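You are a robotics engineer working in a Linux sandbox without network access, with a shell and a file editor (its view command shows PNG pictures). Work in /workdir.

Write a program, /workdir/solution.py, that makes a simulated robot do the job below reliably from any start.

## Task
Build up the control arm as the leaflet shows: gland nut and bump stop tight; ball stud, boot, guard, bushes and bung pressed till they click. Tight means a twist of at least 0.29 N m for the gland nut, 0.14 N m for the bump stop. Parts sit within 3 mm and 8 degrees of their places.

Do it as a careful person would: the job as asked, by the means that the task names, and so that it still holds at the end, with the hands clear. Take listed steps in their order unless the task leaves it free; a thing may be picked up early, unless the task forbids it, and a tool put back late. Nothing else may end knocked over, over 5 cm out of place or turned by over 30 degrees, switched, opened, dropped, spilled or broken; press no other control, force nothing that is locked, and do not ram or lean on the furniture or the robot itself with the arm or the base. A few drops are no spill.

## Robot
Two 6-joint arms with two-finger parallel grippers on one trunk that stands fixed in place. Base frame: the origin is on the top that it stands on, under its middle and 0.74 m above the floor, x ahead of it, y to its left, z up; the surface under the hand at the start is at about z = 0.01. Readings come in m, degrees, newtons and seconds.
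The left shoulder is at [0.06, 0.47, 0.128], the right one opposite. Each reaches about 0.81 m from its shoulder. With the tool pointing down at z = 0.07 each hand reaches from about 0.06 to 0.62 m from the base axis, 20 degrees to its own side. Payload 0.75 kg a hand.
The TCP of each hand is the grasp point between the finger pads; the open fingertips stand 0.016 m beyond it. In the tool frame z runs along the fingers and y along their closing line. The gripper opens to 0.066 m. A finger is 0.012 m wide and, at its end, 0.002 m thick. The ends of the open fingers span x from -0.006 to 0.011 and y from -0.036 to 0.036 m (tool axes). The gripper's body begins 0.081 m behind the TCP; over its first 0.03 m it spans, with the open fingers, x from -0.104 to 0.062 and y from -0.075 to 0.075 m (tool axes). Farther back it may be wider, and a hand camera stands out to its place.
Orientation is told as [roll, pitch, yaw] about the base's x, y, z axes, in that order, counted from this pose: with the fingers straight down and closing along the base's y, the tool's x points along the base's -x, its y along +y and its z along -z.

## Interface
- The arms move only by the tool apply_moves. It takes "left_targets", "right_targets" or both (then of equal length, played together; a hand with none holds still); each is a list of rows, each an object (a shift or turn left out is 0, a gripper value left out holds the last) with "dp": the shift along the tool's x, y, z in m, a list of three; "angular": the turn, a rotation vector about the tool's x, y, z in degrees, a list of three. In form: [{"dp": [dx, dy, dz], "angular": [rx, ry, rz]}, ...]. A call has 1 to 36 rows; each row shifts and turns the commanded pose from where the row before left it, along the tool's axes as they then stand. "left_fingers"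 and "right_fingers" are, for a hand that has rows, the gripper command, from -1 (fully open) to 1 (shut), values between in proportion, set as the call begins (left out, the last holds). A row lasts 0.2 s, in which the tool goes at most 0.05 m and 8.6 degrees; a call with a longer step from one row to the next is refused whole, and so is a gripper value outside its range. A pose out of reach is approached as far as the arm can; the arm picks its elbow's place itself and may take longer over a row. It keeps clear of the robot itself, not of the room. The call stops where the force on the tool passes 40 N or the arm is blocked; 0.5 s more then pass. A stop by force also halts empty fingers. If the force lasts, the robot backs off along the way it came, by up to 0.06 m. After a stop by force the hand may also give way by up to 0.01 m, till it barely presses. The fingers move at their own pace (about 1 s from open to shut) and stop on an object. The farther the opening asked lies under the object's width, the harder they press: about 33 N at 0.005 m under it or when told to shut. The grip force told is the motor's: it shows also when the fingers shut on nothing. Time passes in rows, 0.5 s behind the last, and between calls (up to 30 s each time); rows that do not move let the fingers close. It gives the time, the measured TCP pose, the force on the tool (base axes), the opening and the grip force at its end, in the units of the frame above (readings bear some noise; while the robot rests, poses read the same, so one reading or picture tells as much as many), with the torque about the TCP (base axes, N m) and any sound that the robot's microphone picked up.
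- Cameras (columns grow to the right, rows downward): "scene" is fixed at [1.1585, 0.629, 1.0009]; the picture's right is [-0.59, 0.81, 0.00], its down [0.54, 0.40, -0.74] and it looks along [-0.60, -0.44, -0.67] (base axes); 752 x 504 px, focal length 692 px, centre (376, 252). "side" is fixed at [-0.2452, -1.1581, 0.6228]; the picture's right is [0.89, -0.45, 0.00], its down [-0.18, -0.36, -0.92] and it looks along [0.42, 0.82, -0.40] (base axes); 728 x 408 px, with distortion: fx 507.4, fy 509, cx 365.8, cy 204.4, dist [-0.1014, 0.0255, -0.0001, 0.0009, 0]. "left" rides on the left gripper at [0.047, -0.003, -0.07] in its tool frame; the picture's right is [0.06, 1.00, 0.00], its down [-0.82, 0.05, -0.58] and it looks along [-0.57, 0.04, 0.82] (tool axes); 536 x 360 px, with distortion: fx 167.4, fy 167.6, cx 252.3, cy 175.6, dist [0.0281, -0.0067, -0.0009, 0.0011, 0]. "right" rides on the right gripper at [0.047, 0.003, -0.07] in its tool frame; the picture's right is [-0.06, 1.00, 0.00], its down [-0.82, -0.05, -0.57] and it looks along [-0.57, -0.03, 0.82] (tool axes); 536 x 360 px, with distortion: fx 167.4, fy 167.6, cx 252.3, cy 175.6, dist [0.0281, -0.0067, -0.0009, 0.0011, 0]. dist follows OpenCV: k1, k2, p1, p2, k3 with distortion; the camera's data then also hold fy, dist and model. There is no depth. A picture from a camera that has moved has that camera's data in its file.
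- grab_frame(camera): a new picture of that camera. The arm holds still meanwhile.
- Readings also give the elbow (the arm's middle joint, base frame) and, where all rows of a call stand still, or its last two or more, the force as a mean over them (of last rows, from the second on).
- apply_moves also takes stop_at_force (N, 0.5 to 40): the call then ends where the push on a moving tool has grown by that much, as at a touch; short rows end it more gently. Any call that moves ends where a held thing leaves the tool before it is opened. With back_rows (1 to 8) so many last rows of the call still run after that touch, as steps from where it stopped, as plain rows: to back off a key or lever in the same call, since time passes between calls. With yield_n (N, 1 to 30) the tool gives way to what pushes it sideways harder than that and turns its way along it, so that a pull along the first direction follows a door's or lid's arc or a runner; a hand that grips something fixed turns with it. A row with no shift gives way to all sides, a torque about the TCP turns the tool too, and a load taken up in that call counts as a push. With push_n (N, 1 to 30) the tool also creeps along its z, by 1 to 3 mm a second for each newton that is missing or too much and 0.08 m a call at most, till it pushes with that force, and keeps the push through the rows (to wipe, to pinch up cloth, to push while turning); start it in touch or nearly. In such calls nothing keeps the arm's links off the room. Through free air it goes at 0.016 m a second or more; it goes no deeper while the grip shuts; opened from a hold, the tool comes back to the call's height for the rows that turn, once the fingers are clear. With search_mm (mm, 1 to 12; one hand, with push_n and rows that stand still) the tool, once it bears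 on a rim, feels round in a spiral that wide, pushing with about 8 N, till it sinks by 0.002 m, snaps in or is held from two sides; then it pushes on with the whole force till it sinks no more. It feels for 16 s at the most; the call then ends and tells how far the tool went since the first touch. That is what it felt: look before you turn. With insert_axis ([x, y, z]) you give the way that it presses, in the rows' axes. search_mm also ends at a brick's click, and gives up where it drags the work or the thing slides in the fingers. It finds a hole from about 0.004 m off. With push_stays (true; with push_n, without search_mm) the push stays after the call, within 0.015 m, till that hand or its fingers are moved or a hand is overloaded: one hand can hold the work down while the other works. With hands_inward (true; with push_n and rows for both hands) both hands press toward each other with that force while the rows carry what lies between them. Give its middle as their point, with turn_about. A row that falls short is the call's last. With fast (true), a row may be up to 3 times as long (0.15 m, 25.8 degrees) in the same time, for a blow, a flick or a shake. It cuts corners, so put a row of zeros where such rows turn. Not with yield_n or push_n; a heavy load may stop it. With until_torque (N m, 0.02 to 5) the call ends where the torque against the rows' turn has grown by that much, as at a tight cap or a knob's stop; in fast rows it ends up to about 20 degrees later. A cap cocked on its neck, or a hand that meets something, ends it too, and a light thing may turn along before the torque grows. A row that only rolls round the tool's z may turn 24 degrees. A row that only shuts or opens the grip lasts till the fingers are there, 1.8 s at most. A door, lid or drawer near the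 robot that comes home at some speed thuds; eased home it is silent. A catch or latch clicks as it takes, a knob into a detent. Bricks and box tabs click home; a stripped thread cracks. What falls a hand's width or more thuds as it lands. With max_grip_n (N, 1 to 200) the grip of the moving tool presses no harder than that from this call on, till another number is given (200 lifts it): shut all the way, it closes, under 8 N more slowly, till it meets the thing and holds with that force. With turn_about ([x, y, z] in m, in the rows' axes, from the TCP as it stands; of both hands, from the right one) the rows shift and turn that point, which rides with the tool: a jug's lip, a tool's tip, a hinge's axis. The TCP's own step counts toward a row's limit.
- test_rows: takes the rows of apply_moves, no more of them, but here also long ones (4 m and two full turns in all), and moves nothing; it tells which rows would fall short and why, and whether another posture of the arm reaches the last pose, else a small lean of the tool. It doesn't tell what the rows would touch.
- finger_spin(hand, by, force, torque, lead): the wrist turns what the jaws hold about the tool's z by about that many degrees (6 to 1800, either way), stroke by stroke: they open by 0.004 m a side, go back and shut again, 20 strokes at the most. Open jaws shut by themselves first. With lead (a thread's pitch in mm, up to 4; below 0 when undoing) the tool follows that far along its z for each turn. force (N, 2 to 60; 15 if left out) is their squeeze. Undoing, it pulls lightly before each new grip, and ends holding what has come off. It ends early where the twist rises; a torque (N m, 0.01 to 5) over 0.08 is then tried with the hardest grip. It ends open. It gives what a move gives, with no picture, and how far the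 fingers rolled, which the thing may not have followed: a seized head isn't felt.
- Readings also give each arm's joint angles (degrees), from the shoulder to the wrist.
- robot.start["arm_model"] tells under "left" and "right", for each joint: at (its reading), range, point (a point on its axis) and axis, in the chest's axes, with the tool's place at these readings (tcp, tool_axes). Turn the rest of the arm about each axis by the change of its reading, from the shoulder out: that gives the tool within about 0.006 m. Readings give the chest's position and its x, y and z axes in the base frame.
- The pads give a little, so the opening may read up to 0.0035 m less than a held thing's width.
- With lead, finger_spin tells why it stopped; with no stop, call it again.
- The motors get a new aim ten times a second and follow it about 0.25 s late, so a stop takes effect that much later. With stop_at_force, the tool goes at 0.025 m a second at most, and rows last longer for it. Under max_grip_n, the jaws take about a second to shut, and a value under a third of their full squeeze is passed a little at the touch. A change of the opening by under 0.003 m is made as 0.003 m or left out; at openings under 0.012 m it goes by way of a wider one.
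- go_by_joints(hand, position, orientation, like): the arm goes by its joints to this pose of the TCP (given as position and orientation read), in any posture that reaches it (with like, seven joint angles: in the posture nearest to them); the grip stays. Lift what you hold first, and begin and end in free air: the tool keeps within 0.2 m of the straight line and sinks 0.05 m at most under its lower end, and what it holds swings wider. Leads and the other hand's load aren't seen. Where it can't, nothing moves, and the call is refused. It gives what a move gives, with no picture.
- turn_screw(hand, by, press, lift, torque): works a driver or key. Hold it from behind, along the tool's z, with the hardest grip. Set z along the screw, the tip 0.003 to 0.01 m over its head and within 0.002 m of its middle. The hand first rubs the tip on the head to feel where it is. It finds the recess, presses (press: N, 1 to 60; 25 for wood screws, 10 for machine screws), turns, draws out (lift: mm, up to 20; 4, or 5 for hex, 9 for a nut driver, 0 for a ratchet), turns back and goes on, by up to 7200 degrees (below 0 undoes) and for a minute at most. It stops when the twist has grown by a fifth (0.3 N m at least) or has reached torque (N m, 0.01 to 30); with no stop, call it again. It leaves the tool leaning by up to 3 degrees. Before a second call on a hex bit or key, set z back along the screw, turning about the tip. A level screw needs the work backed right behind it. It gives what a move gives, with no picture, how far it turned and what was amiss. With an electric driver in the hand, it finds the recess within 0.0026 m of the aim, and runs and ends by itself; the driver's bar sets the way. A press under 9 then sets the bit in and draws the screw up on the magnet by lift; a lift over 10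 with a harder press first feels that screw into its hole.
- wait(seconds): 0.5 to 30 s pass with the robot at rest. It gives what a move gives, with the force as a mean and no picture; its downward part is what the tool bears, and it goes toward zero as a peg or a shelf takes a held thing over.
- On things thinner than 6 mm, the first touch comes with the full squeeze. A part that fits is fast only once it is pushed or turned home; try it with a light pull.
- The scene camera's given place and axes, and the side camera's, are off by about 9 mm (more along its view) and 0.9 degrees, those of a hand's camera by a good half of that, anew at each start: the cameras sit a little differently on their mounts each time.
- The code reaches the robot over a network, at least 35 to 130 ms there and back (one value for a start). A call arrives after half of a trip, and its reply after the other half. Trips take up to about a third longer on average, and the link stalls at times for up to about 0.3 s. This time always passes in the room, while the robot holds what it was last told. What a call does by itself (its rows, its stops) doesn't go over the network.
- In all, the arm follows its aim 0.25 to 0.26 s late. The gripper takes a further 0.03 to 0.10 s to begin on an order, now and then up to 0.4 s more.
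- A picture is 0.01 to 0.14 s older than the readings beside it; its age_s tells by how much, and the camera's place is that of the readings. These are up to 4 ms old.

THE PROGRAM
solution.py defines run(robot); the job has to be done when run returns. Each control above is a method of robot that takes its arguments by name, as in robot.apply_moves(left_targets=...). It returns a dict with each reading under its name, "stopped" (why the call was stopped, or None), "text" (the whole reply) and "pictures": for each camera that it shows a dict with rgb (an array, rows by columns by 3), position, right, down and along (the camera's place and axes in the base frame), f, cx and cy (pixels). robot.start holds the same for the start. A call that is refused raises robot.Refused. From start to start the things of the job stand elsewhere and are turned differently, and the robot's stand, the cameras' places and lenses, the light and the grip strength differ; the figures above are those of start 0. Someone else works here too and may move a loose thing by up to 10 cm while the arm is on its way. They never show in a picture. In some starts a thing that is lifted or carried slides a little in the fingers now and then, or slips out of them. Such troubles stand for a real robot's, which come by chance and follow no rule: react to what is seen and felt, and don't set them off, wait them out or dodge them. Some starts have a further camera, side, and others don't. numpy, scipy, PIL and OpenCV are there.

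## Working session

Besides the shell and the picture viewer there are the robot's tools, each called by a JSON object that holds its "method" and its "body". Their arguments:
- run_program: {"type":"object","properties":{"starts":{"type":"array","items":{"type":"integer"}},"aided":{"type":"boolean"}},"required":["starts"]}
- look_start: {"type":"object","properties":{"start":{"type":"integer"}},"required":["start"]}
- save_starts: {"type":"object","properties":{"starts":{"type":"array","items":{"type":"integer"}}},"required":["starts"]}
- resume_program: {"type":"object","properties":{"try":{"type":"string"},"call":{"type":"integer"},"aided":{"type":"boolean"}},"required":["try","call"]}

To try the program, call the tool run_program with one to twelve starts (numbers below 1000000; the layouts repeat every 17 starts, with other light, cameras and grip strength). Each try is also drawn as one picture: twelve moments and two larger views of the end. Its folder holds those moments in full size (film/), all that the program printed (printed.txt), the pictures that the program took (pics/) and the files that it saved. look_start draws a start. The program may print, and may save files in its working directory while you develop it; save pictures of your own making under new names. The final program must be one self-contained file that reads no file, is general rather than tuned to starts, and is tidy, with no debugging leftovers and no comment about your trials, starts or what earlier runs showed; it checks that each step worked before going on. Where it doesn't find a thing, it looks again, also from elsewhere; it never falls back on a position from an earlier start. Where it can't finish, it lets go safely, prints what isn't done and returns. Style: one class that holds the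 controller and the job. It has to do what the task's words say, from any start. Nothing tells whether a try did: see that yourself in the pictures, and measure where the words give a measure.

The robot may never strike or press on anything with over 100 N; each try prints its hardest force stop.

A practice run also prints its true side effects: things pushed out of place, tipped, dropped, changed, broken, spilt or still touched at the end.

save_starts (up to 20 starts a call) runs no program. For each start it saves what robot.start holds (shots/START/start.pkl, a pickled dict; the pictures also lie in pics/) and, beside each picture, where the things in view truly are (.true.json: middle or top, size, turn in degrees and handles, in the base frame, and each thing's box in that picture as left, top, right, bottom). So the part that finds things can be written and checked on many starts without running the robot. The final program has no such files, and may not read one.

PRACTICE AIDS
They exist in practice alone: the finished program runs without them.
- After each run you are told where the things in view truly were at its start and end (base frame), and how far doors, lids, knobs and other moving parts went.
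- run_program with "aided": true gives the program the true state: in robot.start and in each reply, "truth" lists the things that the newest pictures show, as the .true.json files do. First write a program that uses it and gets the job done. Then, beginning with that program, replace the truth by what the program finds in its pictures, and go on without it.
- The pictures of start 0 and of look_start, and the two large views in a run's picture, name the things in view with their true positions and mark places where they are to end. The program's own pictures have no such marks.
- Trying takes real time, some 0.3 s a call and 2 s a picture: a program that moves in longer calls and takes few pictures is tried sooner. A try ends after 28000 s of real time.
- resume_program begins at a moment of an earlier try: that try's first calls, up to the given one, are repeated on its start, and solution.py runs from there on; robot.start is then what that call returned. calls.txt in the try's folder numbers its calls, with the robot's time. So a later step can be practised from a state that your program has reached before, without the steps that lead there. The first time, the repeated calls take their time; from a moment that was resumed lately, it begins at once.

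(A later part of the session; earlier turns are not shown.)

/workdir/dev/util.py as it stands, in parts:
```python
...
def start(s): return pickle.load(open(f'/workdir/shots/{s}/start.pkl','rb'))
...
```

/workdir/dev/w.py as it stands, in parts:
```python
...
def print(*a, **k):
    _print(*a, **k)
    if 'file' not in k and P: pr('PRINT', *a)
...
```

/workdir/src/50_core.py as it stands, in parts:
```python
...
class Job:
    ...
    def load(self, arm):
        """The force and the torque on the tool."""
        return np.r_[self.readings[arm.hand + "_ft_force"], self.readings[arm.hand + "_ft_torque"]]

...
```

```bash
cd /workdir; cat src/10_geometry.py src/30_things.py; cat dev/w.py dev/build.py dev/lg dev/sub.py
```

```text
"""Builds up the control arm: ball joint, bushes, sleeves, bump stop and bung.

Every thing is found by fitting its outline to the edges in the hand cameras'
pictures. The clamped arm on its plate also serves as the gauge against which
each robot arm's joint errors are measured.
"""
from functools import partial
from itertools import compress, product
from types import SimpleNamespace

import cv2
import numpy as np
from scipy.spatial.transform import Rotation

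MM = 0.001
DEG = np.pi / 180
X_AXIS, Y_AXIS, Z_AXIS = np.eye(3)
HANDS = ("left", "right")


# ---------------------------------------------------------------- poses

def turn(vector):
    """The rotation matrix of a rotation vector."""
    return cv2.Rodrigues(np.asarray(vector, float))[0]


def turn_vector(rotation):
    return Rotation.from_matrix(rotation).as_rotvec()


def pose(position=(0, 0, 0), rotation=np.eye(3)):
    result = np.eye(4)
    result[:3, :3], result[:3, 3] = rotation, position
    return result


def inverse(frame):
    return pose(-frame[:3, :3].T @ frame[:3, 3], frame[:3, :3].T)


def nudge(twist):
    """The pose given by three shifts and a rotation vector."""
    return pose(twist[:3], turn(twist[3:6]))


def twist_of(frame):
    return np.r_[frame[:3, 3], turn_vector(frame[:3, :3])]


def on_table(x, y, yaw=0.0):
    return pose((x, y, 0), turn(Z_AXIS * yaw))


def shifted(frame, shifts):
    """A stack of poses: a frame moved by each of the shifts."""
    frames = np.tile(frame, (len(shifts), 1, 1))
    frames[:, :3, 3] += shifts
    return frames


def level_poses(places):
    """A stack of poses on the table, from rows of x, y and yaw."""
    frames = shifted(np.eye(4), places * [1, 1, 0])
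    frames[:, :3, :3] = Rotation.from_rotvec(places * Z_AXIS).as_matrix()
    return frames


def carry(frame, points):
    return points @ frame[:3, :3].T + frame[:3, 3]


def raised(frame, height):
    return pose(Z_AXIS * height) @ frame


def adjoint(frame):
    """Takes a twist in a frame's own axes into the axes that it is given in."""
    rotation = frame[:3, :3]
    return np.block([[rotation, np.cross(np.eye(3), frame[:3, 3]) @ rotation],
                     [np.zeros((3, 3)), rotation]])


def spread(shift, angle, frame=np.eye(4)):
    """A twist's covariance, from deviations (mm, degrees) in a frame's axes."""
    scale = np.r_[np.ones(3) * shift * MM, np.ones(3) * angle * DEG]
    root = adjoint(frame) * scale
    return root @ root.T


def unit(vectors):
    return vectors / (np.linalg.norm(vectors, axis=-1, keepdims=True) + 1e-12)


# ---------------------------------------------------------------- the arm

TOOL_DOWN = np.diag([-1.0, 1.0, -1.0])
JOINT_AXES = np.array([Z_AXIS, Y_AXIS, Y_AXIS, Z_AXIS, Y_AXIS, Z_AXIS])
LINKS = np.array([[0.05955, 0, 0.3], [0, 0, 0.2], [0, 0, 0.1], [0, 0, 0.1048],
                  [0, 0, 0.095]])
STIFFNESS = np.array([250, 380, 190, 80, 80, 80])
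# How far the six joints, the shoulder's place and its lean may be off their readings.
ARM_DOUBT = np.r_[np.array([1.5, 0.5, 0.5, 3.5, 2.5, 3]) * DEG, np.array([10, 4, 2]) * MM, [0.3 * DEG] * 2]


def arm_chain(shoulder, joints):
    """The tool's pose, and each joint's axis and a point on it."""
    rotation, points, axes = turn(Z_AXIS * joints[0]), [shoulder] * 2, [Z_AXIS]
    for axis, link, angle in zip(JOINT_AXES[1:], LINKS, joints[1:]):
        axes.append(rotation @ axis)
        rotation = rotation @ turn(axis * angle)
        points.append(points[-1] + rotation @ link)
    return pose(points[-1], rotation), np.array(axes), np.array(points[:-1])


def jacobian(shoulder, joints):
    """The tool's shift and turn, in base axes, for a turn of each joint."""
    tool, axes, points = arm_chain(shoulder, joints)
    return np.c_[np.cross(axes, tool[:3, 3] - points), axes].T


def wrist_offset(shoulder, tool):
    return tool[:3, 3] - tool[:3, 2] * LINKS[3:, 2].sum() - shoulder


def arm_joints(shoulder, tool):
    """The joint angles for a tool pose, with the elbow up and the wrist bent down."""
    wrist = wrist_offset(shoulder, tool)
    upper, fore = np.linalg.norm(LINKS[0]), LINKS[1:3, 2].sum()
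    bend = np.arccos(np.clip((wrist @ wrist - upper ** 2 - fore ** 2) / (2 * upper * fore), -1, 1))
    crank = np.arctan2(LINKS[0, 0], LINKS[0, 2])
    waist = np.arctan2(wrist[1], wrist[0])
    lean = (np.arctan2(np.hypot(*wrist[:2]), wrist[2])
            - np.arctan2(fore * np.sin(bend), upper + fore * np.cos(bend)))
    rest = (turn(Z_AXIS * waist) @ turn(Y_AXIS * (lean + bend))).T @ tool[:3, :3]
    return np.array([waist, lean - crank, bend + crank, np.arctan2(rest[1, 2], rest[0, 2]),
                     np.arccos(np.clip(rest[2, 2], -1, 1)), np.arctan2(rest[2, 1], -rest[2, 0])])


def true_pose(shoulder, errors, read):
    """Where the tool is when the arm, with these errors, reads this pose."""
    tool = arm_chain(np.zeros(3), arm_joints(shoulder, read) + errors[:6])[0]
    return pose(shoulder + errors[6:9], turn([*errors[9:], 0])) @ tool


def read_pose(shoulder, errors, tool):
    """What the arm reads when the tool truly is at this pose."""
    read = tool
    for _ in range(4):
        read = read @ inverse(true_pose(shoulder, errors, read)) @ tool
    return read


def robust_fit(residuals, start):
    """Least squares in which residuals far beyond 3 count little."""
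    values = np.array(start, float)
    for _ in range(3):
        base = residuals(values)
        slopes = np.stack([(residuals(values + step) - base) / 1e-6
                           for step in 1e-6 * np.eye(len(values))], 1)
        weights = np.ones(len(base))
        for _ in range(6):
            step = -np.linalg.solve((slopes.T * weights) @ slopes, slopes.T @ (weights * base))
            weights = 1 / (1 + ((base + slopes @ step) / 3) ** 2)
        values += step
    return values


# ---------------------------------------------------------------- the things (mm)

def post(x, y, radius, foot, top, bore=0, rounding=0, polarity=1, near_weight=0.0,
         foot_weight=1.0, weight=1.0):
    return SimpleNamespace(centre=np.array([x, y, 0]) * MM, radius=radius * MM, foot=foot * MM,
                           top=top * MM, bore=bore * MM, rounding=rounding * MM, polarity=polarity,
                           near_weight=near_weight, foot_weight=foot_weight, weight=weight)


def slab(corners, foot, top, counts, rounding=0, polarity=1):
    corners = np.c_[corners, np.zeros(len(corners))] * MM
    outward = np.cross(unit(np.roll(corners, -1, 0) - corners), Z_AXIS)
    return SimpleNamespace(corners=corners, outward=outward, foot=foot * MM, top=top * MM,
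                           counts=counts, rounding=rounding * MM, polarity=polarity)


# The fixture's axes: from the middle of its plate's foot, y towards the ball joint.
HOUSING, SMALL_EYE, LARGE_EYE = (-37.6, 155.9), (-62.4, -80.0), (62.7, -150.4)
PAD, BOSS = (-39.2, 60.6), (14.8, -70.1)
FIXTURE = [
    slab([(-107, -200), (107, -200), (107, 200), (-107, 200)], 0, 10.1, (40, 70, 40, 70), 0.4, 0),
    slab([(-58.6, 130), (-57.9, 48), (-18.7, 48), (-19.1, 130)], 31.3, 51, (20, 0, 20, 0), 1.9),
    slab([(-57.5, 40), (-78.4, -55), (-20, -55), (-20, 40)], 31.3, 51, (20, 0, 0, 0), 1.9),
    slab([(-5.9, -75), (31.9, -136), (65.4, -115), (-2.4, -12)], 31.3, 51, (12, 0, 24, 0), 1.9),
    slab([(-37.2, -2.6), (57.3, -2.6), (57.3, 14.2), (-37.2, 14.2)], 51, 59.5, (16, 3, 16, 3)),
    slab([(22, -6), (56, -6), (56, 18), (22, 18)], 10, 50, (0, 0, 0, 0)),
    post(*HOUSING, 26.6, 31.4, 53.4, rounding=1.2),
    post(*HOUSING, 21.6, 53.4, 63.5, bore=18.1, polarity=-1, foot_weight=0),
    post(*SMALL_EYE, 26.1, 23.2, 57.6, bore=19.3, rounding=-1.2, near_weight=0.2),
    post(*LARGE_EYE, 29.8, 23.2, 57.6, bore=23.2, rounding=-1.2, near_weight=0.2),
    post(*PAD, 18, 51, 54.3, polarity=0, near_weight=0.5, foot_weight=0),
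    post(*PAD, 3.8, 54.3, 62, polarity=-1),
    post(*BOSS, 14, 51, 61.9, bore=6.8, near_weight=0.5),
] + [post(x, y, 6.7, 10.1, 14.8, polarity=0, weight=0.3) for x in (-93.8, 93.8) for y in (-186.8, 186.8)]

MAST = [post(0, 0, 48, 0, 42), post(0, 0, 35, 42, 110), post(-25, 0, 35, 110, 250)]

# The leaflet leans back on its stand; its axes start under its middle, with x behind it.
LEAFLET = np.array([(-96.5, 210, 2), (-96.5, -210, 2), (76, -210, 265), (76, 210, 265),
                    (96.5, 210, 0), (96.5, -210, 0)]) * MM
LEAFLET_EDGES = np.vstack([line_edges(LEAFLET[k], LEAFLET[(k + 1) % 4], count, -1)
                           for k, count in enumerate((24, 16, 8, 16))])

# A finger in the tool's axes, with y counted outward from its pad.
FINGER = np.array([(x, y, z) for z, xs, ys in ((16, (-1.6, 8.3), (0, 2)), (-30, (-18.4, 18), (4.6, 22.3)),
                                               (-45, (-24, 20), (6, 25)), (-78, (-22, 20), (4, 26)))
                   for x in xs for y in ys]) * MM
KNUCKLE = grid((0, 26), (0, 26), (-45, -62)) * MM


def both_fingers(points, opening):
    return [(points + Y_AXIS * opening / 2) * [1, side, 1] for side in (-1, 1)]


def finger_outline(opening, _eye):
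    corners = np.array([(14.7, 16.1, -16.5), (8.5, 2.5, 14.4), (7.3, 0, 15.8), (-0.6, 0, 15.9),
                        (-2.2, 0.2, 14.1), (-21.3, 5.5, -38)]) * MM
    return np.vstack([line_edges(*finger[k:k + 2][::side], count, 1)
                      for side, finger in zip((-1, 1), both_fingers(corners, opening))
                      for k, count in ((0, 20), (2, 6), (4, 24))])


def turned(profile, rims, polarity, paint, tint, mirror=0):
    """A turned thing: its profile (radius, height) from the foot up, the rims that show
    as edges (radius, height, polarity, weight), and a circle on it whose tint lies
    within the given bounds."""
    profile = np.array(profile, float) * MM
    slices = np.vstack([np.linspace(a, b, 2 + int((b[1] - a[1]) / 0.003))
                        for a, b in zip(profile, profile[1:])])
    return SimpleNamespace(profile=profile, slices=slices, radius=profile[:, 0].max(),
                           height=profile[-1, 1], polarity=polarity,
                           rims=[(r * MM, z * MM, sign, weight) for r, z, sign, weight in rims],
                           paint=circles(np.array([paint]) * MM), tint=np.transpose(tint), mirror=mirror * MM)


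def corners_of(solid):
    if hasattr(solid, "radius"):
        return solid.centre + circles(np.array([[solid.radius, solid.foot], [solid.radius, solid.top]]))
    return np.r_[solid.corners + solid.foot * Z_AXIS, solid.corners + solid.top * Z_AXIS]


def circles(rings):
    """Points on circles (radius, height) round the z axis."""
    return (spokes(12)[0][:, None] * rings[:, :1] + rings[:, 1:] * Z_AXIS).reshape(-1, 3)


# logging wrappers round the job's methods
import sys as _sys
def callers():
    f = _sys._getframe(); names = []
    while f:
        if 'self' in f.f_locals and isinstance(f.f_locals['self'], Job): names.append(f.f_code.co_name)
        f = f.f_back
    return '/'.join(n for n in names[::-1] if n not in ('build', 'do_step', 'play', 'move', 'act'))
def wrap(name, after=None, before=None):
    old = getattr(Job, name)
    def new(j, *a, **k):
        if before: before(j, *a, **k)
        r = old(j, *a, **k)
        if after: after(j, r, *a, **k)
        return r
    setattr(Job, name, new)
SEAT = [None]; LIMIT = 1500
def log_act(j, r, control, **k):
    if r['clock'] > LIMIT: raise SystemError('time cap')
    arm = j.arms[0] if 'left_targets' in k or k.get('hand') == 'left' else j.arms[1]
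    c = callers(); T = j.tool(arm) @ (arm.held if arm.held is not None else pose(FINGERTIP))
    if 'install' in c and SEAT[0] is not None and 'hover' not in c: T = inverse(SEAT[0]) @ T
    pr('  .', arm.hand[0], c, 'part' if arm.held is not None else 'tip', lean(T), 'w%.1f' % (j.opening(arm) * 1e3), 'F', r[arm.hand + '_ft_force'], *(['Tz', j.load(arm)[5], 'q6', r[arm.hand + '_joint angles'][-1]] if 'screw' in c else []), {a: b for a, b in k.items() if a in ('push_n', 'search_mm')} or '', str(extra(r) or '').replace('stopped in ', '')[:90])
wrap('act', log_act)
def tru(name):
    return [(t['centre'], t['tilt']) for t in P.truth or [] if t['name'] == name]
def desc(t): return f"{t.name.split()[0][0]}{t.name.split()[-1]}({t.middle[0]:.3f},{t.middle[1]:.3f}{'' if t.pose[2, 2] > .99 else ',tilt%.0f' % (np.arccos(np.clip(t.pose[2, 2], -1, 1)) / DEG)}{'' if t.pose[2, 3] < .001 else ',z%.0f' % (t.pose[2, 3] * 1e3)}){t.score:.2f}"
OLD = []
def b_scan(j, *a, **k): OLD[:] = j.things
wrap('scan', lambda j, r, *a, **k: pr('scan +', *[desc(t) for t in j.things if not any(t is o for o in OLD)], '-', *[desc(t) for t in OLD if not any(t.name == o.name and apart(t.middle, o.middle) < .01 for o in j.things)]), b_scan)
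wrap('survey', lambda j, r: pr('survey', tw(j.fixture), 'leaflet', tw(j.leaflet), *[(len(a.sightings), (a.errors[:6] / DEG).round(1)) for a in j.arms]))
wrap('plan', lambda j, r, t: pr('plan', desc(t), r.arm.hand, 'fit' if r.fitting else 'move', 'cost %.1f' % r.cost, 'lean %.0f' % (np.arccos(min(1, -r.grasp[2, 2])) / DEG), 'q', (arm_joints(r.arm.shoulder, t.pose @ r.grasp) / DEG).round()))
def a_hover(j, r, arm): SEAT[0] = r.copy(); pr('local', lean(inverse(raised(j.fixture @ pose(j.step.seat), .06)) @ r @ pose((0, 0, .06))), FITS[-1])
wrap('hover', a_hover)
FITS = []; POSES = []
_fo = fit_outline
def fit_outline(*a):
    r = _fo(*a); FITS.append('%.2f/%.0f' % (r.support, r.count)); POSES.append(r.pose); del FITS[:-5], POSES[:-5]; return r
HELD = [None]
def b_past(j, arm, *a): HELD[0] = arm.held
def a_past(j, r, arm, *a):
    g = inverse(HELD[0]) @ pose(FINGERTIP)
    pr('inhand', *[(f, tw(pose(-FINGERTIP) @ arm.mount @ p @ g).tolist()) for f, p in zip(FITS[-2:], POSES[-2:])], 'grip', (carry(inverse(arm.held), FINGERTIP)[2] * 1e3).round(1),
       'at', carry(j.tool(arm) @ arm.held, Z_AXIS * j.step.kind.height / 2).round(3).tolist(), tru(j.step.name))
wrap('look_past', a_past, b_past)
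def a_look(j, v, arm): P.log[-1].update(camera=v.camera, mount=arm.mount, held=arm.held, opening=v.opening, tag=callers(), step=len(STEPS) - len(j.todo), fixture=j.fixture, leaflet=j.leaflet)
wrap('look', a_look)
_ex = examine
def examine(*a, **k):
    r = _ex(*a, **k)
    if _sys._getframe(1).f_code.co_name == 'pick': pr('close', desc(r), 'lift %.1f' % (r.lift * 1e3), tru(r.name))
    return r
def b_step(j): SEAT[0] = None; checkpoint(j, 'STEP ' + j.step.name)
wrap('do_step', None, b_step)
_print = print
def print(*a, **k):
    _print(*a, **k)
    if 'file' not in k and P: pr('PRINT', *a)
def exp(j): j.build()
import sys,glob,base64
src=''.join(open(f).read() for f in sorted(glob.glob('/workdir/src/[1-8]*.py')))
if len(sys.argv)==1: src+=open('/workdir/src/90_run.py').read()
else:
    src+=open('/workdir/dev/harness.py').read()+''.join(open('/workdir/dev/'+f).read() for f in sys.argv[1].split('+'))
    if len(sys.argv)>2: src+='\nBASE = '+sys.argv[3]+'\nSTATE = %r\n'%base64.b64encode(open(glob.glob(f'/workdir/runs/{sys.argv[2]}*/state_{sys.argv[3]}.pkl')[0],'rb').read())
compile(src,'solution.py','exec'); open('/workdir/solution.py','w').write(src)
#!/bin/bash
# lg run start from to [pattern]
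awk -v a=$3 -v b=$4 '{n=substr($1,2)+0} n>=a && n<=b' /workdir/runs/$(printf %03d $1)_start$2/out.txt | sed 's/array//g; s/  */ /g; s/\[ /[/g; s/ \]/]/g; s/install\///' | grep -E "${5:-.}" | cut -c1-${W:-210}
def sub(f,*pairs):
    f='/workdir/'+f; s=open(f).read()
    for a,b in zip(pairs[::2],pairs[1::2]):
        assert a in s,(f,a); s=s.replace(a,b)
    open(f,'w').write(s)
import re
def method(name,new,upto=None,f='/workdir/src/50_core.py'):
    s=open(f).read()
    a=s.index('    def %s('%name); m=re.compile(r'^    (def |# ---|@)',re.M).search(s,s.index('    def %s('%(upto or name))+5)
    open(f,'w').write(s[:a]+(new.strip('\n')+'\n' if new else '')+(('\n' if new else '')+s[m.start():] if m else ''))
def func(f,name,new,upto=None):
    f='/workdir/src/'+f; s=open(f).read()
    a=s.index('\ndef %s('%name)+1; m=re.compile(r'^\S',re.M).search(s,s.index('\n',s.index('\ndef %s('%(upto or name))+1))
    open(f,'w').write(s[:a]+(new.strip('\n')+'\n\n\n' if new else '')+(s[m.start():] if m else ''))
```

```bash
cd /workdir; cat src/20_vision.py
```

```text
# ---------------------------------------------------------------- pictures

OPPONENT = np.array([[0.33, 0.34, 0.33], [0.9, -0.9, 0], [-0.6, -0.6, 1.2]], np.float32)
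DIRECTIONS = 16
NEAREST, FARTHEST = 0.005, 0.42


def make_view(picture):
    """A picture with its lens and its read pose, as brightness and two hues."""
    u, _, v = np.linalg.svd(np.c_[picture["right"], picture["down"], picture["along"]])
    rgb = np.asarray(picture["rgb"], np.uint8)
    return SimpleNamespace(
        rgb=rgb, image=rgb @ OPPONENT.T, read=pose(picture["position"], u @ v),
        focal=np.array([picture["f"], picture.get("fy", picture["f"])]),
        centre=np.array([picture["cx"], picture["cy"]]) - 0.5,
        lens=np.array(picture.get("dist", np.zeros(5))),
        masked=np.zeros(rgb.shape[:2], bool), hidden=np.zeros(rgb.shape[:2], bool))


def pixels(view, points):
    """Where points, given in the camera's axes, show in the picture."""
    depth = np.maximum(points[..., 2], 1e-3)
    x, y = points[..., 0] / depth, points[..., 1] / depth
    k1, k2, p1, p2, k3 = view.lens
    r2 = np.minimum(x * x + y * y, 4.5)
    gain = 1 + r2 * (k1 + r2 * (k2 + r2 * k3)) + np.clip(2 * (p1 * y + p2 * x), -0.1, 0.1)
    return np.stack([x * gain + p2 * r2, y * gain + p1 * r2], -1) * view.focal + view.centre


def pixel_index(view, spots):
    """Rows and columns; spots outside fall on the picture's masked border."""
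    rows, columns = view.masked.shape
    return (np.clip(spots[..., 1] + 0.5, 0, rows - 1).astype(int),
            np.clip(spots[..., 0] + 0.5, 0, columns - 1).astype(int))


def in_sight(view, spots):
    return ~view.masked[pixel_index(view, spots)]


def sample(image, spots):
    spots = spots.astype(np.float32)
    return cv2.remap(image, spots[..., 0], spots[..., 1], cv2.INTER_LINEAR,
                     borderMode=cv2.BORDER_REPLICATE)


def cover(view, bodies, margin):
    """The pixels that convex bodies (corners in the camera's axes) take up."""
    area = np.zeros(view.masked.shape, np.uint8)
    for corners in bodies:
        ahead, behind = corners[corners[:, 2] > NEAREST], corners[corners[:, 2] <= NEAREST, None]
        if len(ahead):
            cuts = ahead + (behind - ahead) * (ahead[:, 2:] - NEAREST) / (ahead - behind)[..., 2:]
            spots = pixels(view, np.r_[ahead, cuts.reshape(-1, 3)])
            cv2.fillConvexPoly(area, cv2.convexHull(np.round(spots).astype(np.int32)), 1)
    return cv2.dilate(area, cv2.getStructuringElement(cv2.MORPH_ELLIPSE, (2 * margin + 1,) * 2)) > 0


def project_edges(view, points, tangents):
    """Edge points in the picture, and their outward normals there."""
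    spots = pixels(view, points)
    along = unit(pixels(view, points + 1e-4 * tangents) - spots)
    return spots, np.stack([-along[..., 1], along[..., 0]], -1)


def find_edges(view, spots, normals, polarity, reach):
    """For each spot: how far along its normal the picture's edge lies, how clear
    it is, and whether it gets brighter there (polarity tells what is expected)."""
    steps = np.arange(-reach - 1, reach + 1.01, 0.5)
    lines = spots[:, None] + steps[:, None] * normals[:, None]
    sideways = (normals[:, ::-1] * [1, -1])[:, None]
    profile = sum(sample(view.image, lines + k * sideways) for k in (-1, 0, 1)) / 3
    change, places = profile[:, 3:] - profile[:, :-3], (steps[3:] + steps[:-3]) / 2
    slope = np.linalg.norm(change, axis=2)
    peaks = np.zeros_like(slope)
    peaks[:, 1:-1] = (slope[:, 1:-1] >= slope[:, :-2]) & (slope[:, 1:-1] > slope[:, 2:])
    peaks *= np.where(polarity[:, None] * change[..., 0] < -0.3 * slope, 0.1, 1)
    contrast = slope / (30 + (profile[:, 3:, 0] + profile[:, :-3, 0]) / 2)
    merit = peaks * contrast / (contrast + 0.25) * np.exp(-0.8 * (places / reach) ** 2)
    rows, best = np.arange(len(spots)), np.clip(merit.argmax(1), 1, len(places) - 2)
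    before, top, after = (slope[rows, best + k] for k in (-1, 0, 1))
    fine = np.clip(0.25 * (before - after) / np.minimum(before - 2 * top + after, -1e-6), -0.25, 0.25)
    strength = contrast[rows, best] ** 2
    return (places[best] + fine, peaks[rows, best] * strength / (strength + 0.08 ** 2),
            change[rows, best, 0] / (top + 1e-6))


def fit_outline(view, guess, outline, doubt, reach):
    """Moves a thing's pose in the camera's axes till its outline lies on edges.

    outline(eye) gives the edges seen from a point, doubt is the covariance of the
    guess in the thing's axes, reach the first search range in pixels. The result's
    support is the share of the outline in sight that lies on an edge.
    """
    prior = np.zeros((7, 7))
    prior[:6, :6], prior[6, 6] = np.linalg.inv(doubt), 1 / 0.12 ** 2
    found = SimpleNamespace(pose=guess, support=0.0, seen=0.0, count=0.0, knowledge=np.zeros((6, 6)))
    rounds = 4 + int(4 * np.log(reach / 2))
    for width in np.r_[np.geomspace(reach, 2, rounds), 2]:
        edges = outline(inverse(found.pose)[:3, 3])
        spots, normals = project_edges(view, carry(found.pose, edges[:, :3]),
                                       edges[:, 3:6] @ found.pose[:3, :3].T)
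        seen = in_sight(view, spots)
        if seen.sum() < 8:
            found.support = found.seen = found.count = 0.0
            break
        found.seen = edges[seen, 6].sum() / edges[:, 6].sum()
        edges, spots, normals = edges[seen], spots[seen], normals[seen]
        offsets, clarity, rising = find_edges(view, spots, normals, edges[:, 7], width)
        by_shift = np.stack([((pixels(view, carry(found.pose, edges[:, :3] + 1e-5 * axis)) - spots)
                              * normals).sum(1) / 1e-5 for axis in np.eye(3)], 1)
        slopes = np.c_[by_shift, np.cross(edges[:, :3], by_shift), rising]
        pull = prior @ np.r_[twist_of(inverse(guess) @ found.pose), 0]
        step = np.zeros(7)
        for scale in (1.0, 0.5, 0.25, 0.25):
            weights = clarity * edges[:, 6] / (1 + ((offsets - slopes @ step) / (scale * width)) ** 2)
            knowledge = (slopes.T * weights) @ slopes * (2 / width) ** 2
            step = np.linalg.solve(knowledge + prior, slopes.T @ (weights * offsets) * (2 / width) ** 2 - pull)
        on_edge = (np.abs(offsets - slopes @ step) < np.clip(0.7 * MM * np.linalg.norm(by_shift, axis=1), 0.9, 1.5)) * np.minimum(2 * clarity, 1)
        found.pose, found.knowledge = found.pose @ nudge(step), knowledge[:6, :6]
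        found.count = on_edge @ edges[:, 6]
        found.support = found.count / edges[:, 6].sum()
    return found


def slope_maps(view, slack):
    """For each direction: how clearly an edge runs within slack pixels, across which
    the picture gets brighter that way; then the same for edges of either kind."""
    smooth = cv2.GaussianBlur(view.image, (0, 0), 0.9)
    across, down = cv2.Sobel(smooth, -1, 1, 0) / 8, cv2.Sobel(smooth, -1, 0, 1) / 8
    aa, ad, dd = (np.einsum("ijk,ijk->ij", *pair) for pair in ((across, across), (across, down), (down, down)))
    disc = cv2.getStructuringElement(cv2.MORPH_ELLIPSE, (2 * slack + 1,) * 2)
    maps = np.zeros((DIRECTIONS,) + view.masked.shape, np.uint8)
    for k, (cos, sin, _) in enumerate(np.float32(spokes(DIRECTIONS)[0][:DIRECTIONS // 2])):
        square = aa * cos ** 2 + ad * (2 * cos * sin) + dd * sin ** 2
        slope = np.sqrt(np.abs(square))
        clear = np.maximum(slope - 1.5 * np.sqrt(np.abs(aa + dd - square)), 0)
        clear *= ~view.masked / (clear + 0.02 * (30 + smooth[..., 0]))
        rising = across[..., 0] * cos + down[..., 0] * sin
        for index, sign in ((k, 1), (k + DIRECTIONS // 2, -1)):
            fitting = clear * (sign * rising > -0.3 * slope)
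            maps[index] = 255 * cv2.GaussianBlur(cv2.dilate(fitting, disc), (0, 0), 0.6 * slack)
    return np.r_[maps, np.maximum(maps, np.roll(maps, DIRECTIONS // 2, 0))]


def rate_places(view, maps, edges, places):
    """How well an outline matches at each of many poses: the summed edge clarity and
    the share of the outline that is in sight."""
    weights, results = edges[:, 6] / edges[:, 6].sum(), []
    for batch in np.array_split(inverse(view.camera) @ places, 1 + len(places) * len(edges) // 50000):
        turns = batch[:, :3, :3].transpose(0, 2, 1)
        spots, normals = project_edges(view, edges[:, :3] @ turns + batch[:, None, :3, 3], edges[:, 3:6] @ turns)
        angle = np.arctan2(normals[..., 1], normals[..., 0]) + np.pi * (edges[:, 7] < 0)
        layer = np.round(angle * DIRECTIONS / (2 * np.pi)).astype(int) % DIRECTIONS
        rows, columns = pixel_index(view, spots)
        seen = ~view.masked[rows, columns]
        clarity = maps[layer + DIRECTIONS * (edges[:, 7] == 0), rows, columns] / 255
        results.append([(clarity * seen) @ weights, seen @ weights])
    return np.hstack(results)


def grid(*ranges):
    return np.stack(np.meshgrid(*ranges, indexing="ij"), -1).reshape(-1, len(ranges))


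def best_places(places, scores, apart, count, least=0.0):
    """The indices of the best places that differ by more than apart in some coordinate."""
    chosen, scores = [], scores.copy()
    while len(chosen) < count and len(scores) and scores.max() > least:
        chosen.append(scores.argmax())
        scores[(np.abs(places - places[chosen[-1]]) < apart).all(1)] = 0
    return chosen


# ---------------------------------------------------------------- outlines
# An outline is an array of edge points. Its columns are the position, the tangent
# (anticlockwise round the thing as seen), a weight, and the polarity: 1 where the
# picture should be brighter outside, -1 where darker, 0 where either may be.

def edge_rows(points, tangents, weight, polarity):
    rows = np.empty((len(points), 8))
    rows[:, :3], rows[:, 3:6], rows[:, 6], rows[:, 7] = points, tangents, weight, polarity
    return rows[rows[:, 6] > 0]


def line_edges(start, end, count, polarity, weight=1.0):
    start, end = np.asarray(start, float), np.asarray(end, float)
    return edge_rows(start + np.outer((np.arange(count) + 0.5) / count, end - start),
                     unit(end - start), weight, polarity)


def spokes(count):
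    """Level unit vectors all round, and the tangents that go with them."""
    angles = np.arange(count) * 2 * np.pi / count
    outward = np.c_[np.cos(angles), np.sin(angles), np.zeros(count)]
    return outward, outward[:, [1, 0, 2]] * [-1, 1, 1]


def rounded(points, outward, upward, eye, radius):
    """Where the silhouette of a level edge runs if the edge is rounded off."""
    sight = unit(np.c_[((eye - points) * outward).sum(1), eye[2] - points[:, 2]])
    return points + radius * ((np.abs(sight[:, 1:]) - 1) * outward
                              + (np.abs(sight[:, :1]) - 1) * upward * Z_AXIS)


def post_edges(post, eye):
    """The edges of an upright cylinder, which may be bored."""
    outward, tangents = spokes(int(np.clip(post.radius / 0.6 / MM, 8, 40)))
    rim = post.centre + post.radius * outward
    near = ((eye - rim) * outward).sum(1) > 0
    edges = [edge_rows(rounded(rim + post.top * Z_AXIS, outward, 1, eye, post.rounding), tangents,
                       np.where(near, post.near_weight, 1), np.where(near, -1, post.polarity)),
             edge_rows(rounded(rim + post.foot * Z_AXIS, outward, -1, eye, post.rounding), tangents,
                       near * post.foot_weight, post.polarity),
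             edge_rows(post.centre + post.bore * outward + post.top * Z_AXIS, tangents,
                       0.5 * (post.bore > 0), 1)]
    away = (eye - post.centre) * [1, 1, 0]
    if np.linalg.norm(away) > 1.25 * post.radius and post.top - post.foot > 6 * MM:
        for side in (-1, 1):
            angle = side * np.arccos(post.radius / np.linalg.norm(away))
            flank = post.centre + post.radius * turn(Z_AXIS * angle) @ unit(away)
            ends = (flank + post.foot * Z_AXIS, flank + post.top * Z_AXIS)[::side]
            edges.append(line_edges(*ends, int((post.top - post.foot) / 0.005) + 1, post.polarity))
    return np.vstack(edges) * [1, 1, 1, 1, 1, 1, post.weight, 1]


def slab_edges(slab, eye):
    """The silhouette of a level slab: the foot of its near sides, the top of the far."""
    edges = [np.empty((0, 8))]
    for start, end, outward, count in zip(slab.corners, np.roll(slab.corners, -1, 0),
                                          slab.outward, slab.counts):
        if count:
            near = (eye - start) @ outward > 0
            level = Z_AXIS * (slab.foot if near else slab.top)
            line = line_edges(start + level, end + level, count, 1 if near else slab.polarity)
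            line[:, :3] = rounded(line[:, :3], outward, -1 if near else 1, eye, slab.rounding)
            edges.append(line)
    return np.vstack(edges)


def hides(solid, points, eye, margin=MM):
    """Which points a post or slab hides from the eye."""
    rays = eye - points
    levels = (np.array([[solid.foot + 0.5 * MM], [solid.top - 0.8 * MM]]) - points[:, 2]) / rays[:, 2]
    enter, leave = np.maximum(levels.min(0), 0), np.minimum(levels.max(0), 1)
    if hasattr(solid, "radius"):
        offset, run = (points - solid.centre)[:, :2], rays[:, :2]
        a, b = (run * run).sum(1) + 1e-12, (offset * run).sum(1)
        root = np.sqrt(np.maximum(b * b - a * ((offset * offset).sum(1) - (solid.radius + margin) ** 2), 0))
        return np.minimum(leave, (root - b) / a) > np.maximum(enter, -(root + b) / a)
    speed = rays @ solid.outward.T + 1e-12
    crossing = ((solid.corners * solid.outward).sum(1) + margin - points @ solid.outward.T) / speed
    return (np.minimum(leave, np.where(speed > 0, crossing, 1).min(1))
            > np.maximum(enter, np.where(speed < 0, crossing, 0).max(1)))


def solids_outline(solids, eye):
    """The edges of posts and slabs that none of the others hides."""
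    each = [(post_edges if hasattr(solid, "radius") else slab_edges)(solid, eye) for solid in solids]
    edges, owner = np.vstack(each), np.repeat(np.arange(len(each)), [len(e) for e in each])
    hidden = np.any([hides(solid, edges[:, :3], eye) & (owner != k) for k, solid in enumerate(solids)], 0)
    return edges[~hidden]


def turned_outline(kind, eye):
    """The silhouette and the visible rims of a turned part."""
    outward, tangents = spokes(48)
    radius, height = kind.profile.T
    run, rise = np.diff(kind.profile, axis=0).T
    # Each band's normal is (rise, -run); the foot and the top close the profile.
    normal = unit(np.r_[[[0, -1]], np.c_[rise, -run], [[0, 1]]])
    base = np.r_[kind.profile[:1], kind.profile]
    facing = normal[:, :1] * (outward @ eye - base[:, :1]) + normal[:, 1:] * (eye[2] - base[:, 1:]) > 0
    ring, spoke = np.nonzero(facing[:-1] != facing[1:])
    convex = normal[:-1, 0] * normal[1:, 1] - normal[:-1, 1] * normal[1:, 0] > 0
    points = [radius[ring, None] * outward[spoke] + height[ring, None] * Z_AXIS]
    sense = np.sign((eye[2] - height[ring]) * (normal[ring, 0] + normal[ring + 1, 0])
                    - (outward[spoke] @ eye - radius[ring]) * (normal[ring, 1] + normal[ring + 1, 1]))
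    edges = [edge_rows(points[0], tangents[spoke] * sense[:, None],
                       convex[ring] * radius[ring] / kind.radius, kind.polarity)]
    distance, bearing = np.hypot(*eye[:2]) + 1e-9, np.arctan2(eye[1], eye[0])
    for k in np.flatnonzero(rise > 0.9 * MM):
        cosine = (radius[k] + run[k] / rise[k] * (eye[2] - height[k])) / distance
        if abs(cosine) < 0.95:
            length = np.hypot(run[k], rise[k]) * np.sqrt(1 - cosine ** 2) * distance / np.linalg.norm(eye)
            share = length * 48 / (2 * np.pi * kind.radius)
            for side in (-1, 1):
                angle = bearing + side * np.arccos(cosine)
                ends = [(r * np.cos(angle), r * np.sin(angle), z) for r, z in kind.profile[k:k + 2]]
                edges.append(line_edges(*ends[::side], int(share) + 1, kind.polarity, share / (int(share) + 1)))
    for r, z, polarity, weight in kind.rims:
        # A rim of the profile counts here only where it is no silhouette.
        at = np.flatnonzero(np.hypot(radius - r, height - z) < 1e-6)
        shown = facing[at[0]] & facing[at[0] + 1] if len(at) else (eye[2] - z) * (z - kind.height / 2) > 0
        edges.append(edge_rows(r * outward + z * Z_AXIS, tangents * np.sign(eye[2] - z),
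                               shown * weight * r / kind.radius, polarity))
    edges = np.vstack(edges)
    if kind.mirror:
        edges[:, 6:] *= np.where(edges[:, 2:3] < kind.mirror, (0.5, 0), (2, 1))
    rays = eye - edges[:, :3]
    along = (kind.slices[:, 1] - edges[:, 2:3]) / (rays[:, 2:] + 1e-9)
    passing = np.hypot(edges[:, :1] + along * rays[:, :1], edges[:, 1:2] + along * rays[:, 1:2])
    return edges[~((along > 1e-3) & (passing < kind.slices[:, 0] - 0.1 * MM)).any(1)]
```

```bash
cd /workdir/dev; for s in 5 6 7; do W=170 ./lg 17 $s 0 999 'screw|PRINT' | head -14; echo; done; python3 - <<'E'
import pickle
s=pickle.load(open('/workdir/shots/0/start.pkl','rb')) if __import__('os').path.exists('/workdir/shots/0/start.pkl') else None
print(s['arm_model']['left']['range'], s['arm_model']['right']['range'])
E
```

```text
[184 284s] . l screw tip [-2.3 0.7 66.6 -0.1 0.2] w52.0 F [-0.4, 0.2, 3.4] Tz -0.01 q6 5.2 
[185 287s] . l screw/roll tip [0.3 -0.8 65.9 -0.2 0.3] w52.0 F [0.9, -0.7, 1.4] Tz 0.03 q6 -149.1 
[186 288s] . l screw tip [0.9 -1. 65.7 -0.2 0.1] w66.0 F [1.4, -2.3, 1.5] Tz 0.03 q6 -149.4 
[187 289s] . l screw/roll tip [1.8 0.1 65.3 -0.2 0.2] w66.0 F [0.7, -0.1, -0.3] Tz 0.01 q6 -139.7 
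[188 290s] . l screw tip [1.3 0.8 65.5 -0.3 0.3] w66.0 F [-0.5, 1.0, -1.3] Tz 0.02 q6 -139.3 
[189 291s] . l screw tip [1. 1.9 65.9 -0.5 0.6] w66.0 F [0.5, -0.5, -1.5] Tz -0.05 q6 -139.3 
[190 293s] . l screw tip [0.2 -0.6 66.2 -0.2 0.4] w51.7 F [1.0, -3.1, -1.9] Tz 0.04 q6 -138.7 
[191 294s] . l screw/roll tip [-0.2 -1.3 66.2 -0.2 0.5] w51.3 F [0.4, -2.4, -1.1] Tz 0.02 q6 -174.9 {'left hand out of reach, approached as far as the arm can': 'row 2 (r
[191 294s] PRINT gland nut: the left arm stopped: out of reach; trying again
[319 534s] PRINT Stopped, since the gland nut wasn't found. Not done: gland nut, joint boot, stud guard, large arm bush, small arm bush, bush sleeve, bush sleeve, bump st

[59 128s] PRINT ball cup: the fingers didn't get round it; trying again
[198 312s] . l screw tip [1.5 1.1 65.1 -0.3 0.2] w51.7 F [1.6, -1.6, 6.1] Tz -0.02 q6 -7.4 
[199 315s] . l screw/roll tip [1.8 1.1 64. -0.6 0.9] w51.7 F [-0.6, 3.6, 3.8] Tz -0.01 q6 -174.3 
[200 316s] . l screw/relax/exert tip [1.8 1.1 64. -0.6 0.9] w51.7 F [-1.7, -0.2, 5.2] Tz 0.09 q6 -174.3 
[201 318s] . l screw/relax/exert tip [1.7 1.1 64. -0.6 0.9] w51.7 F [-0.4, 1.3, -5.9] Tz 0.04 q6 -174.3 
[202 319s] . l screw tip [1.2 1.8 64.6 -0.7 1.1] w65.8 F [-1.4, 2.1, 0.1] Tz 0.02 q6 -174.5 
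[203 320s] . l screw/roll tip [0.2 1.4 64.7 -0.5 1.2] w65.8 F [0.0, 1.1, -0.3] Tz 0.02 q6 -175.3 {'left hand out of reach, approached as far as the arm can': 'row 1 (row 
[203 320s] PRINT gland nut: the left arm stopped: out of reach; trying again
[331 557s] PRINT Stopped, since the gland nut wasn't found. Not done: gland nut, joint boot, stud guard, large arm bush, small arm bush, bush sleeve, bush sleeve, bump st

[182 266s] . l screw tip [0.5 0.8 65.7 -0.1 0.2] w51.1 F [-0.4, 0.9, -1.0] Tz 0.02 q6 6.1 
[183 268s] . l screw/roll tip [-0.3 1. 64.8 -0.9 1.] w51.1 F [-4.9, 6.2, 5.4] Tz 0.15 q6 -147.4 
[184 269s] . l screw/relax/exert tip [-0.3 1. 64.8 -0.9 1.] w51.1 F [3.3, -3.9, 0.7] Tz 0.06 q6 -147.7 
[185 270s] . l screw tip [-0.6 1.5 64.7 -1. 1.1] w65.9 F [0.4, -1.9, 0.5] Tz 0.03 q6 -147.7 
[186 271s] . l screw/roll tip [-0.9 3.3 63.6 -1.1 1.3] w65.9 F [1.0, -1.0, 0.4] Tz 0.0 q6 -136.0 
[187 272s] . l screw tip [1.2 3.1 63.8 -0.9 0.9] w65.9 F [0.9, -2.9, -0.6] Tz -0.03 q6 -136.1 
[188 273s] . l screw tip [1.7 1.8 66.1 -0.4 0.7] w65.9 F [0.1, 0.0, -1.6] Tz -0.01 q6 -135.9 
[189 275s] . l screw tip [3.7 0.1 69.1 0.4 -0.] w51.1 F [1.8, -3.2, -0.5] Tz 0.0 q6 -135.5 
[190 276s] . l screw/roll tip [2.6 -2.1 69.1 0.4 -0.1] w51.1 F [2.1, -1.3, -0.8] Tz 0.08 q6 -174.5 {'left hand out of reach, approached as far as the arm can': 'row 2 (ro
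[190 276s] PRINT gland nut: the left arm stopped: out of reach; trying again
[318 513s] PRINT Stopped, since the gland nut wasn't found. Not done: gland nut, joint boot, stud guard, large arm bush, small arm bush, bush sleeve, bush sleeve, bump st

[[-175.0, 175.0], [-104.0, 70.0], [0.0, 0.0], [2.0, 178.0], [-175.0, 175.0], [-105.0, 126.0], [-175.0, 175.0]] [[-175.0, 175.0], [-104.0, 70.0], [0.0, 0.0], [2.0, 178.0], [-175.0, 175.0], [-105.0, 126.0], [-175.0, 175.0]]
```

```bash
cd /workdir/dev; cat x7.py; cat harness.py; python3 - <<'E'
import pickle
s=pickle.load(open('/workdir/shots/0/start.pkl','rb'))
print(s['arm_model']['left']); print(s['arm_model']['right']['axis'])
E
```

```text
def roll(j, arm, angle, pace=24, **k):
    n = 1 + int(abs(angle) / pace)
    j.act("apply_moves", **{arm.hand + "_targets": [{"angular": [0, 0, angle / n]}] * n}, **k)
    pr('   q6', j.readings[arm.hand + '_joint angles'][6], 'T', j.load(arm)[3:], 'grip', j.readings[arm.hand + '_grasp_force'])
def exp(j):
    arm = j.arms[1]; step = j.step; seat = j.fixture @ pose(step.seat); SEAT[0] = seat
    q6 = lambda: j.readings[arm.hand + '_joint angles'][6]
    foot = step.rest; total = 0
    def install():
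        pass
    for k in range(8):
        j.play(arm, [STILL], 0, max_grip_n=12)
        a = q6(); roll(j, arm, 150 - a, until_torque=0.12); total += q6() - a
        foot = max(step.rest - 1.5 * MM * total / 360, step.home)
        pr('stroke', total, lean(inverse(seat) @ j.tool(arm) @ pose((0, 0, .016))))
        if j.readings['stopped']: break
        j.relax(arm); j.play(arm, [STILL], step.width + 0.016)
        roll(j, arm, -150 - q6())
        for _ in range(2):
            rotation = j.tool(arm)[:3, :3]
            centred = pose(seat[:3, 3], turn(np.cross(seat[:3, 2], rotation[:, 2])) @ rotation)
            j.move(arm, raised(centred, foot + step.grip + FINGERTIP[2]), pace=0.003)
            pr('centred', lean(inverse(seat) @ j.tool(arm) @ pose((0, 0, .016))))
    j.play(arm, [STILL] * 3, 0, max_grip_n=200)
    for k in range(14): roll(j, arm, 2 if k < 6 else 5)


# ================================================================ dev harness
import pickle, time, base64, traceback
np.set_printoptions(precision=2, suppress=True, linewidth=200)
class Proxy:
    def __init__(s, robot):
        s._r = robot; s.start = robot.start; s.Refused = robot.Refused; s.log = []; s.last = robot.start
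        s.truth = robot.start.get('truth'); s.out = open('out.txt', 'w'); s.n = BASE
    def __getattr__(s, name):
        def call(**k):
            r = getattr(s._r, name)(**k); s.n += 1
            if r.get('truth'): s.truth = r['truth']
            if name == 'grab_frame':
                s.log.append(dict(name='pic', n=s.n, cam=k['camera'], tag='', pic=r['pictures'][k['camera']], truth=r.get('truth'),
                                  state={a: b for a, b in s.last.items() if a not in ('pictures', 'text', 'truth')}))
            else:
                if 'clock' in r: s.last = r
                s.log.append(dict(name=name, n=s.n, args=k, reply={a: b for a, b in r.items() if a != 'pictures'}))
            return r
        return call
P = None
def pr(*a):
    if P is None: print(*a)
    else: print(f'[{P.n} {P.last["clock"]:.0f}s]', *a, file=P.out, flush=True)
USUAL = ('clock', 'left_', 'right_', 'chest', 'left joints', 'right joints', 'text', 'pictures', 'truth', 'stopped')
def extra(r): return {k: v for k, v in r.items() if not k.startswith(USUAL) or (k == 'stopped' and v)}
def tw(T): return np.r_[T[:3, 3] * 1e3, turn_vector(T[:3, :3]) / DEG].round(1)
def lean(T): return np.r_[T[:3, 3] * 1e3, T[:2, 2] / DEG].round(1)
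def truth(name): return [(np.array(t['centre']) * 1e3, t['tilt']) for t in P.truth or [] if t['name'] == name]
def state_of(job): return {k: v for k, v in vars(job).items() if k not in ('robot', 'readings')}
def checkpoint(job, tag):
    pickle.dump(state_of(job), open(f'state_{P.n}.pkl', 'wb')); pr('CHECKPOINT', P.n, tag)
STATE, BASE = None, 0
def run(robot):
    global P
    P = Proxy(robot)
    if STATE:
        job = Job.__new__(Job); vars(job).update(pickle.loads(base64.b64decode(STATE))); job.robot, job.readings = P, robot.start
        job.todo = STEPS[len(STEPS) - len(job.todo):]
        for t in job.things + job.fitted: t.kind = KINDS[t.name]
    else:
        job = Job(P)
    t = time.process_time()
    try: exp(job)
    except Exception: pr(traceback.format_exc()); print('EXCEPTION')
    finally:
        import resource; pr('cpu', round(time.process_time() - t), 'MB', resource.getrusage(0).ru_maxrss >> 10); pickle.dump(P.log, open('log.pkl', 'wb'))
{'at': [60.85, 20.56, 0.0, 52.05, 0.02, 108.25, 60.53], 'range': [[-175.0, 175.0], [-104.0, 70.0], [0.0, 0.0], [2.0, 178.0], [-175.0, 175.0], [-105.0, 126.0], [-175.0, 175.0]], 'point': [[0.06, 0.47, -0.048], [0.06, 0.47, 0.0], [0.06, 0.47, 0.0], [0.1385, 0.3293, 0.26], [0.2315, 0.1626, 0.3198], [0.2779, 0.0793, 0.3497], [0.2771, 0.0806, 0.2449]], 'axis': [[0.0, 0.0, -1.0], [0.8733, 0.4871, 0.0], [0.0, 0.0, 0.0], [0.8733, 0.4871, 0.0], [-0.4649, 0.8334, -0.2989], [0.8734, 0.487, -0.0004], [0.0077, -0.013, 0.9999]], 'slides': [False, False, False, False, False, False, False], 'tcp': [0.2765, 0.0818, 0.1499], 'tool_axes': [[-1.0, 0.0048, 0.0069], [0.0049, 0.9999, 0.0129], [-0.0069, 0.013, -0.9999]]}
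[[0.0, 0.0, 1.0], [-0.7758, 0.6309, 0.0], [0.0, 0.0, 0.0], [-0.7758, 0.6309, 0.0], [0.6125, 0.7532, 0.2397], [-0.776, 0.6307, 0.0012], [-0.0098, -0.0101, -0.9999]]
```

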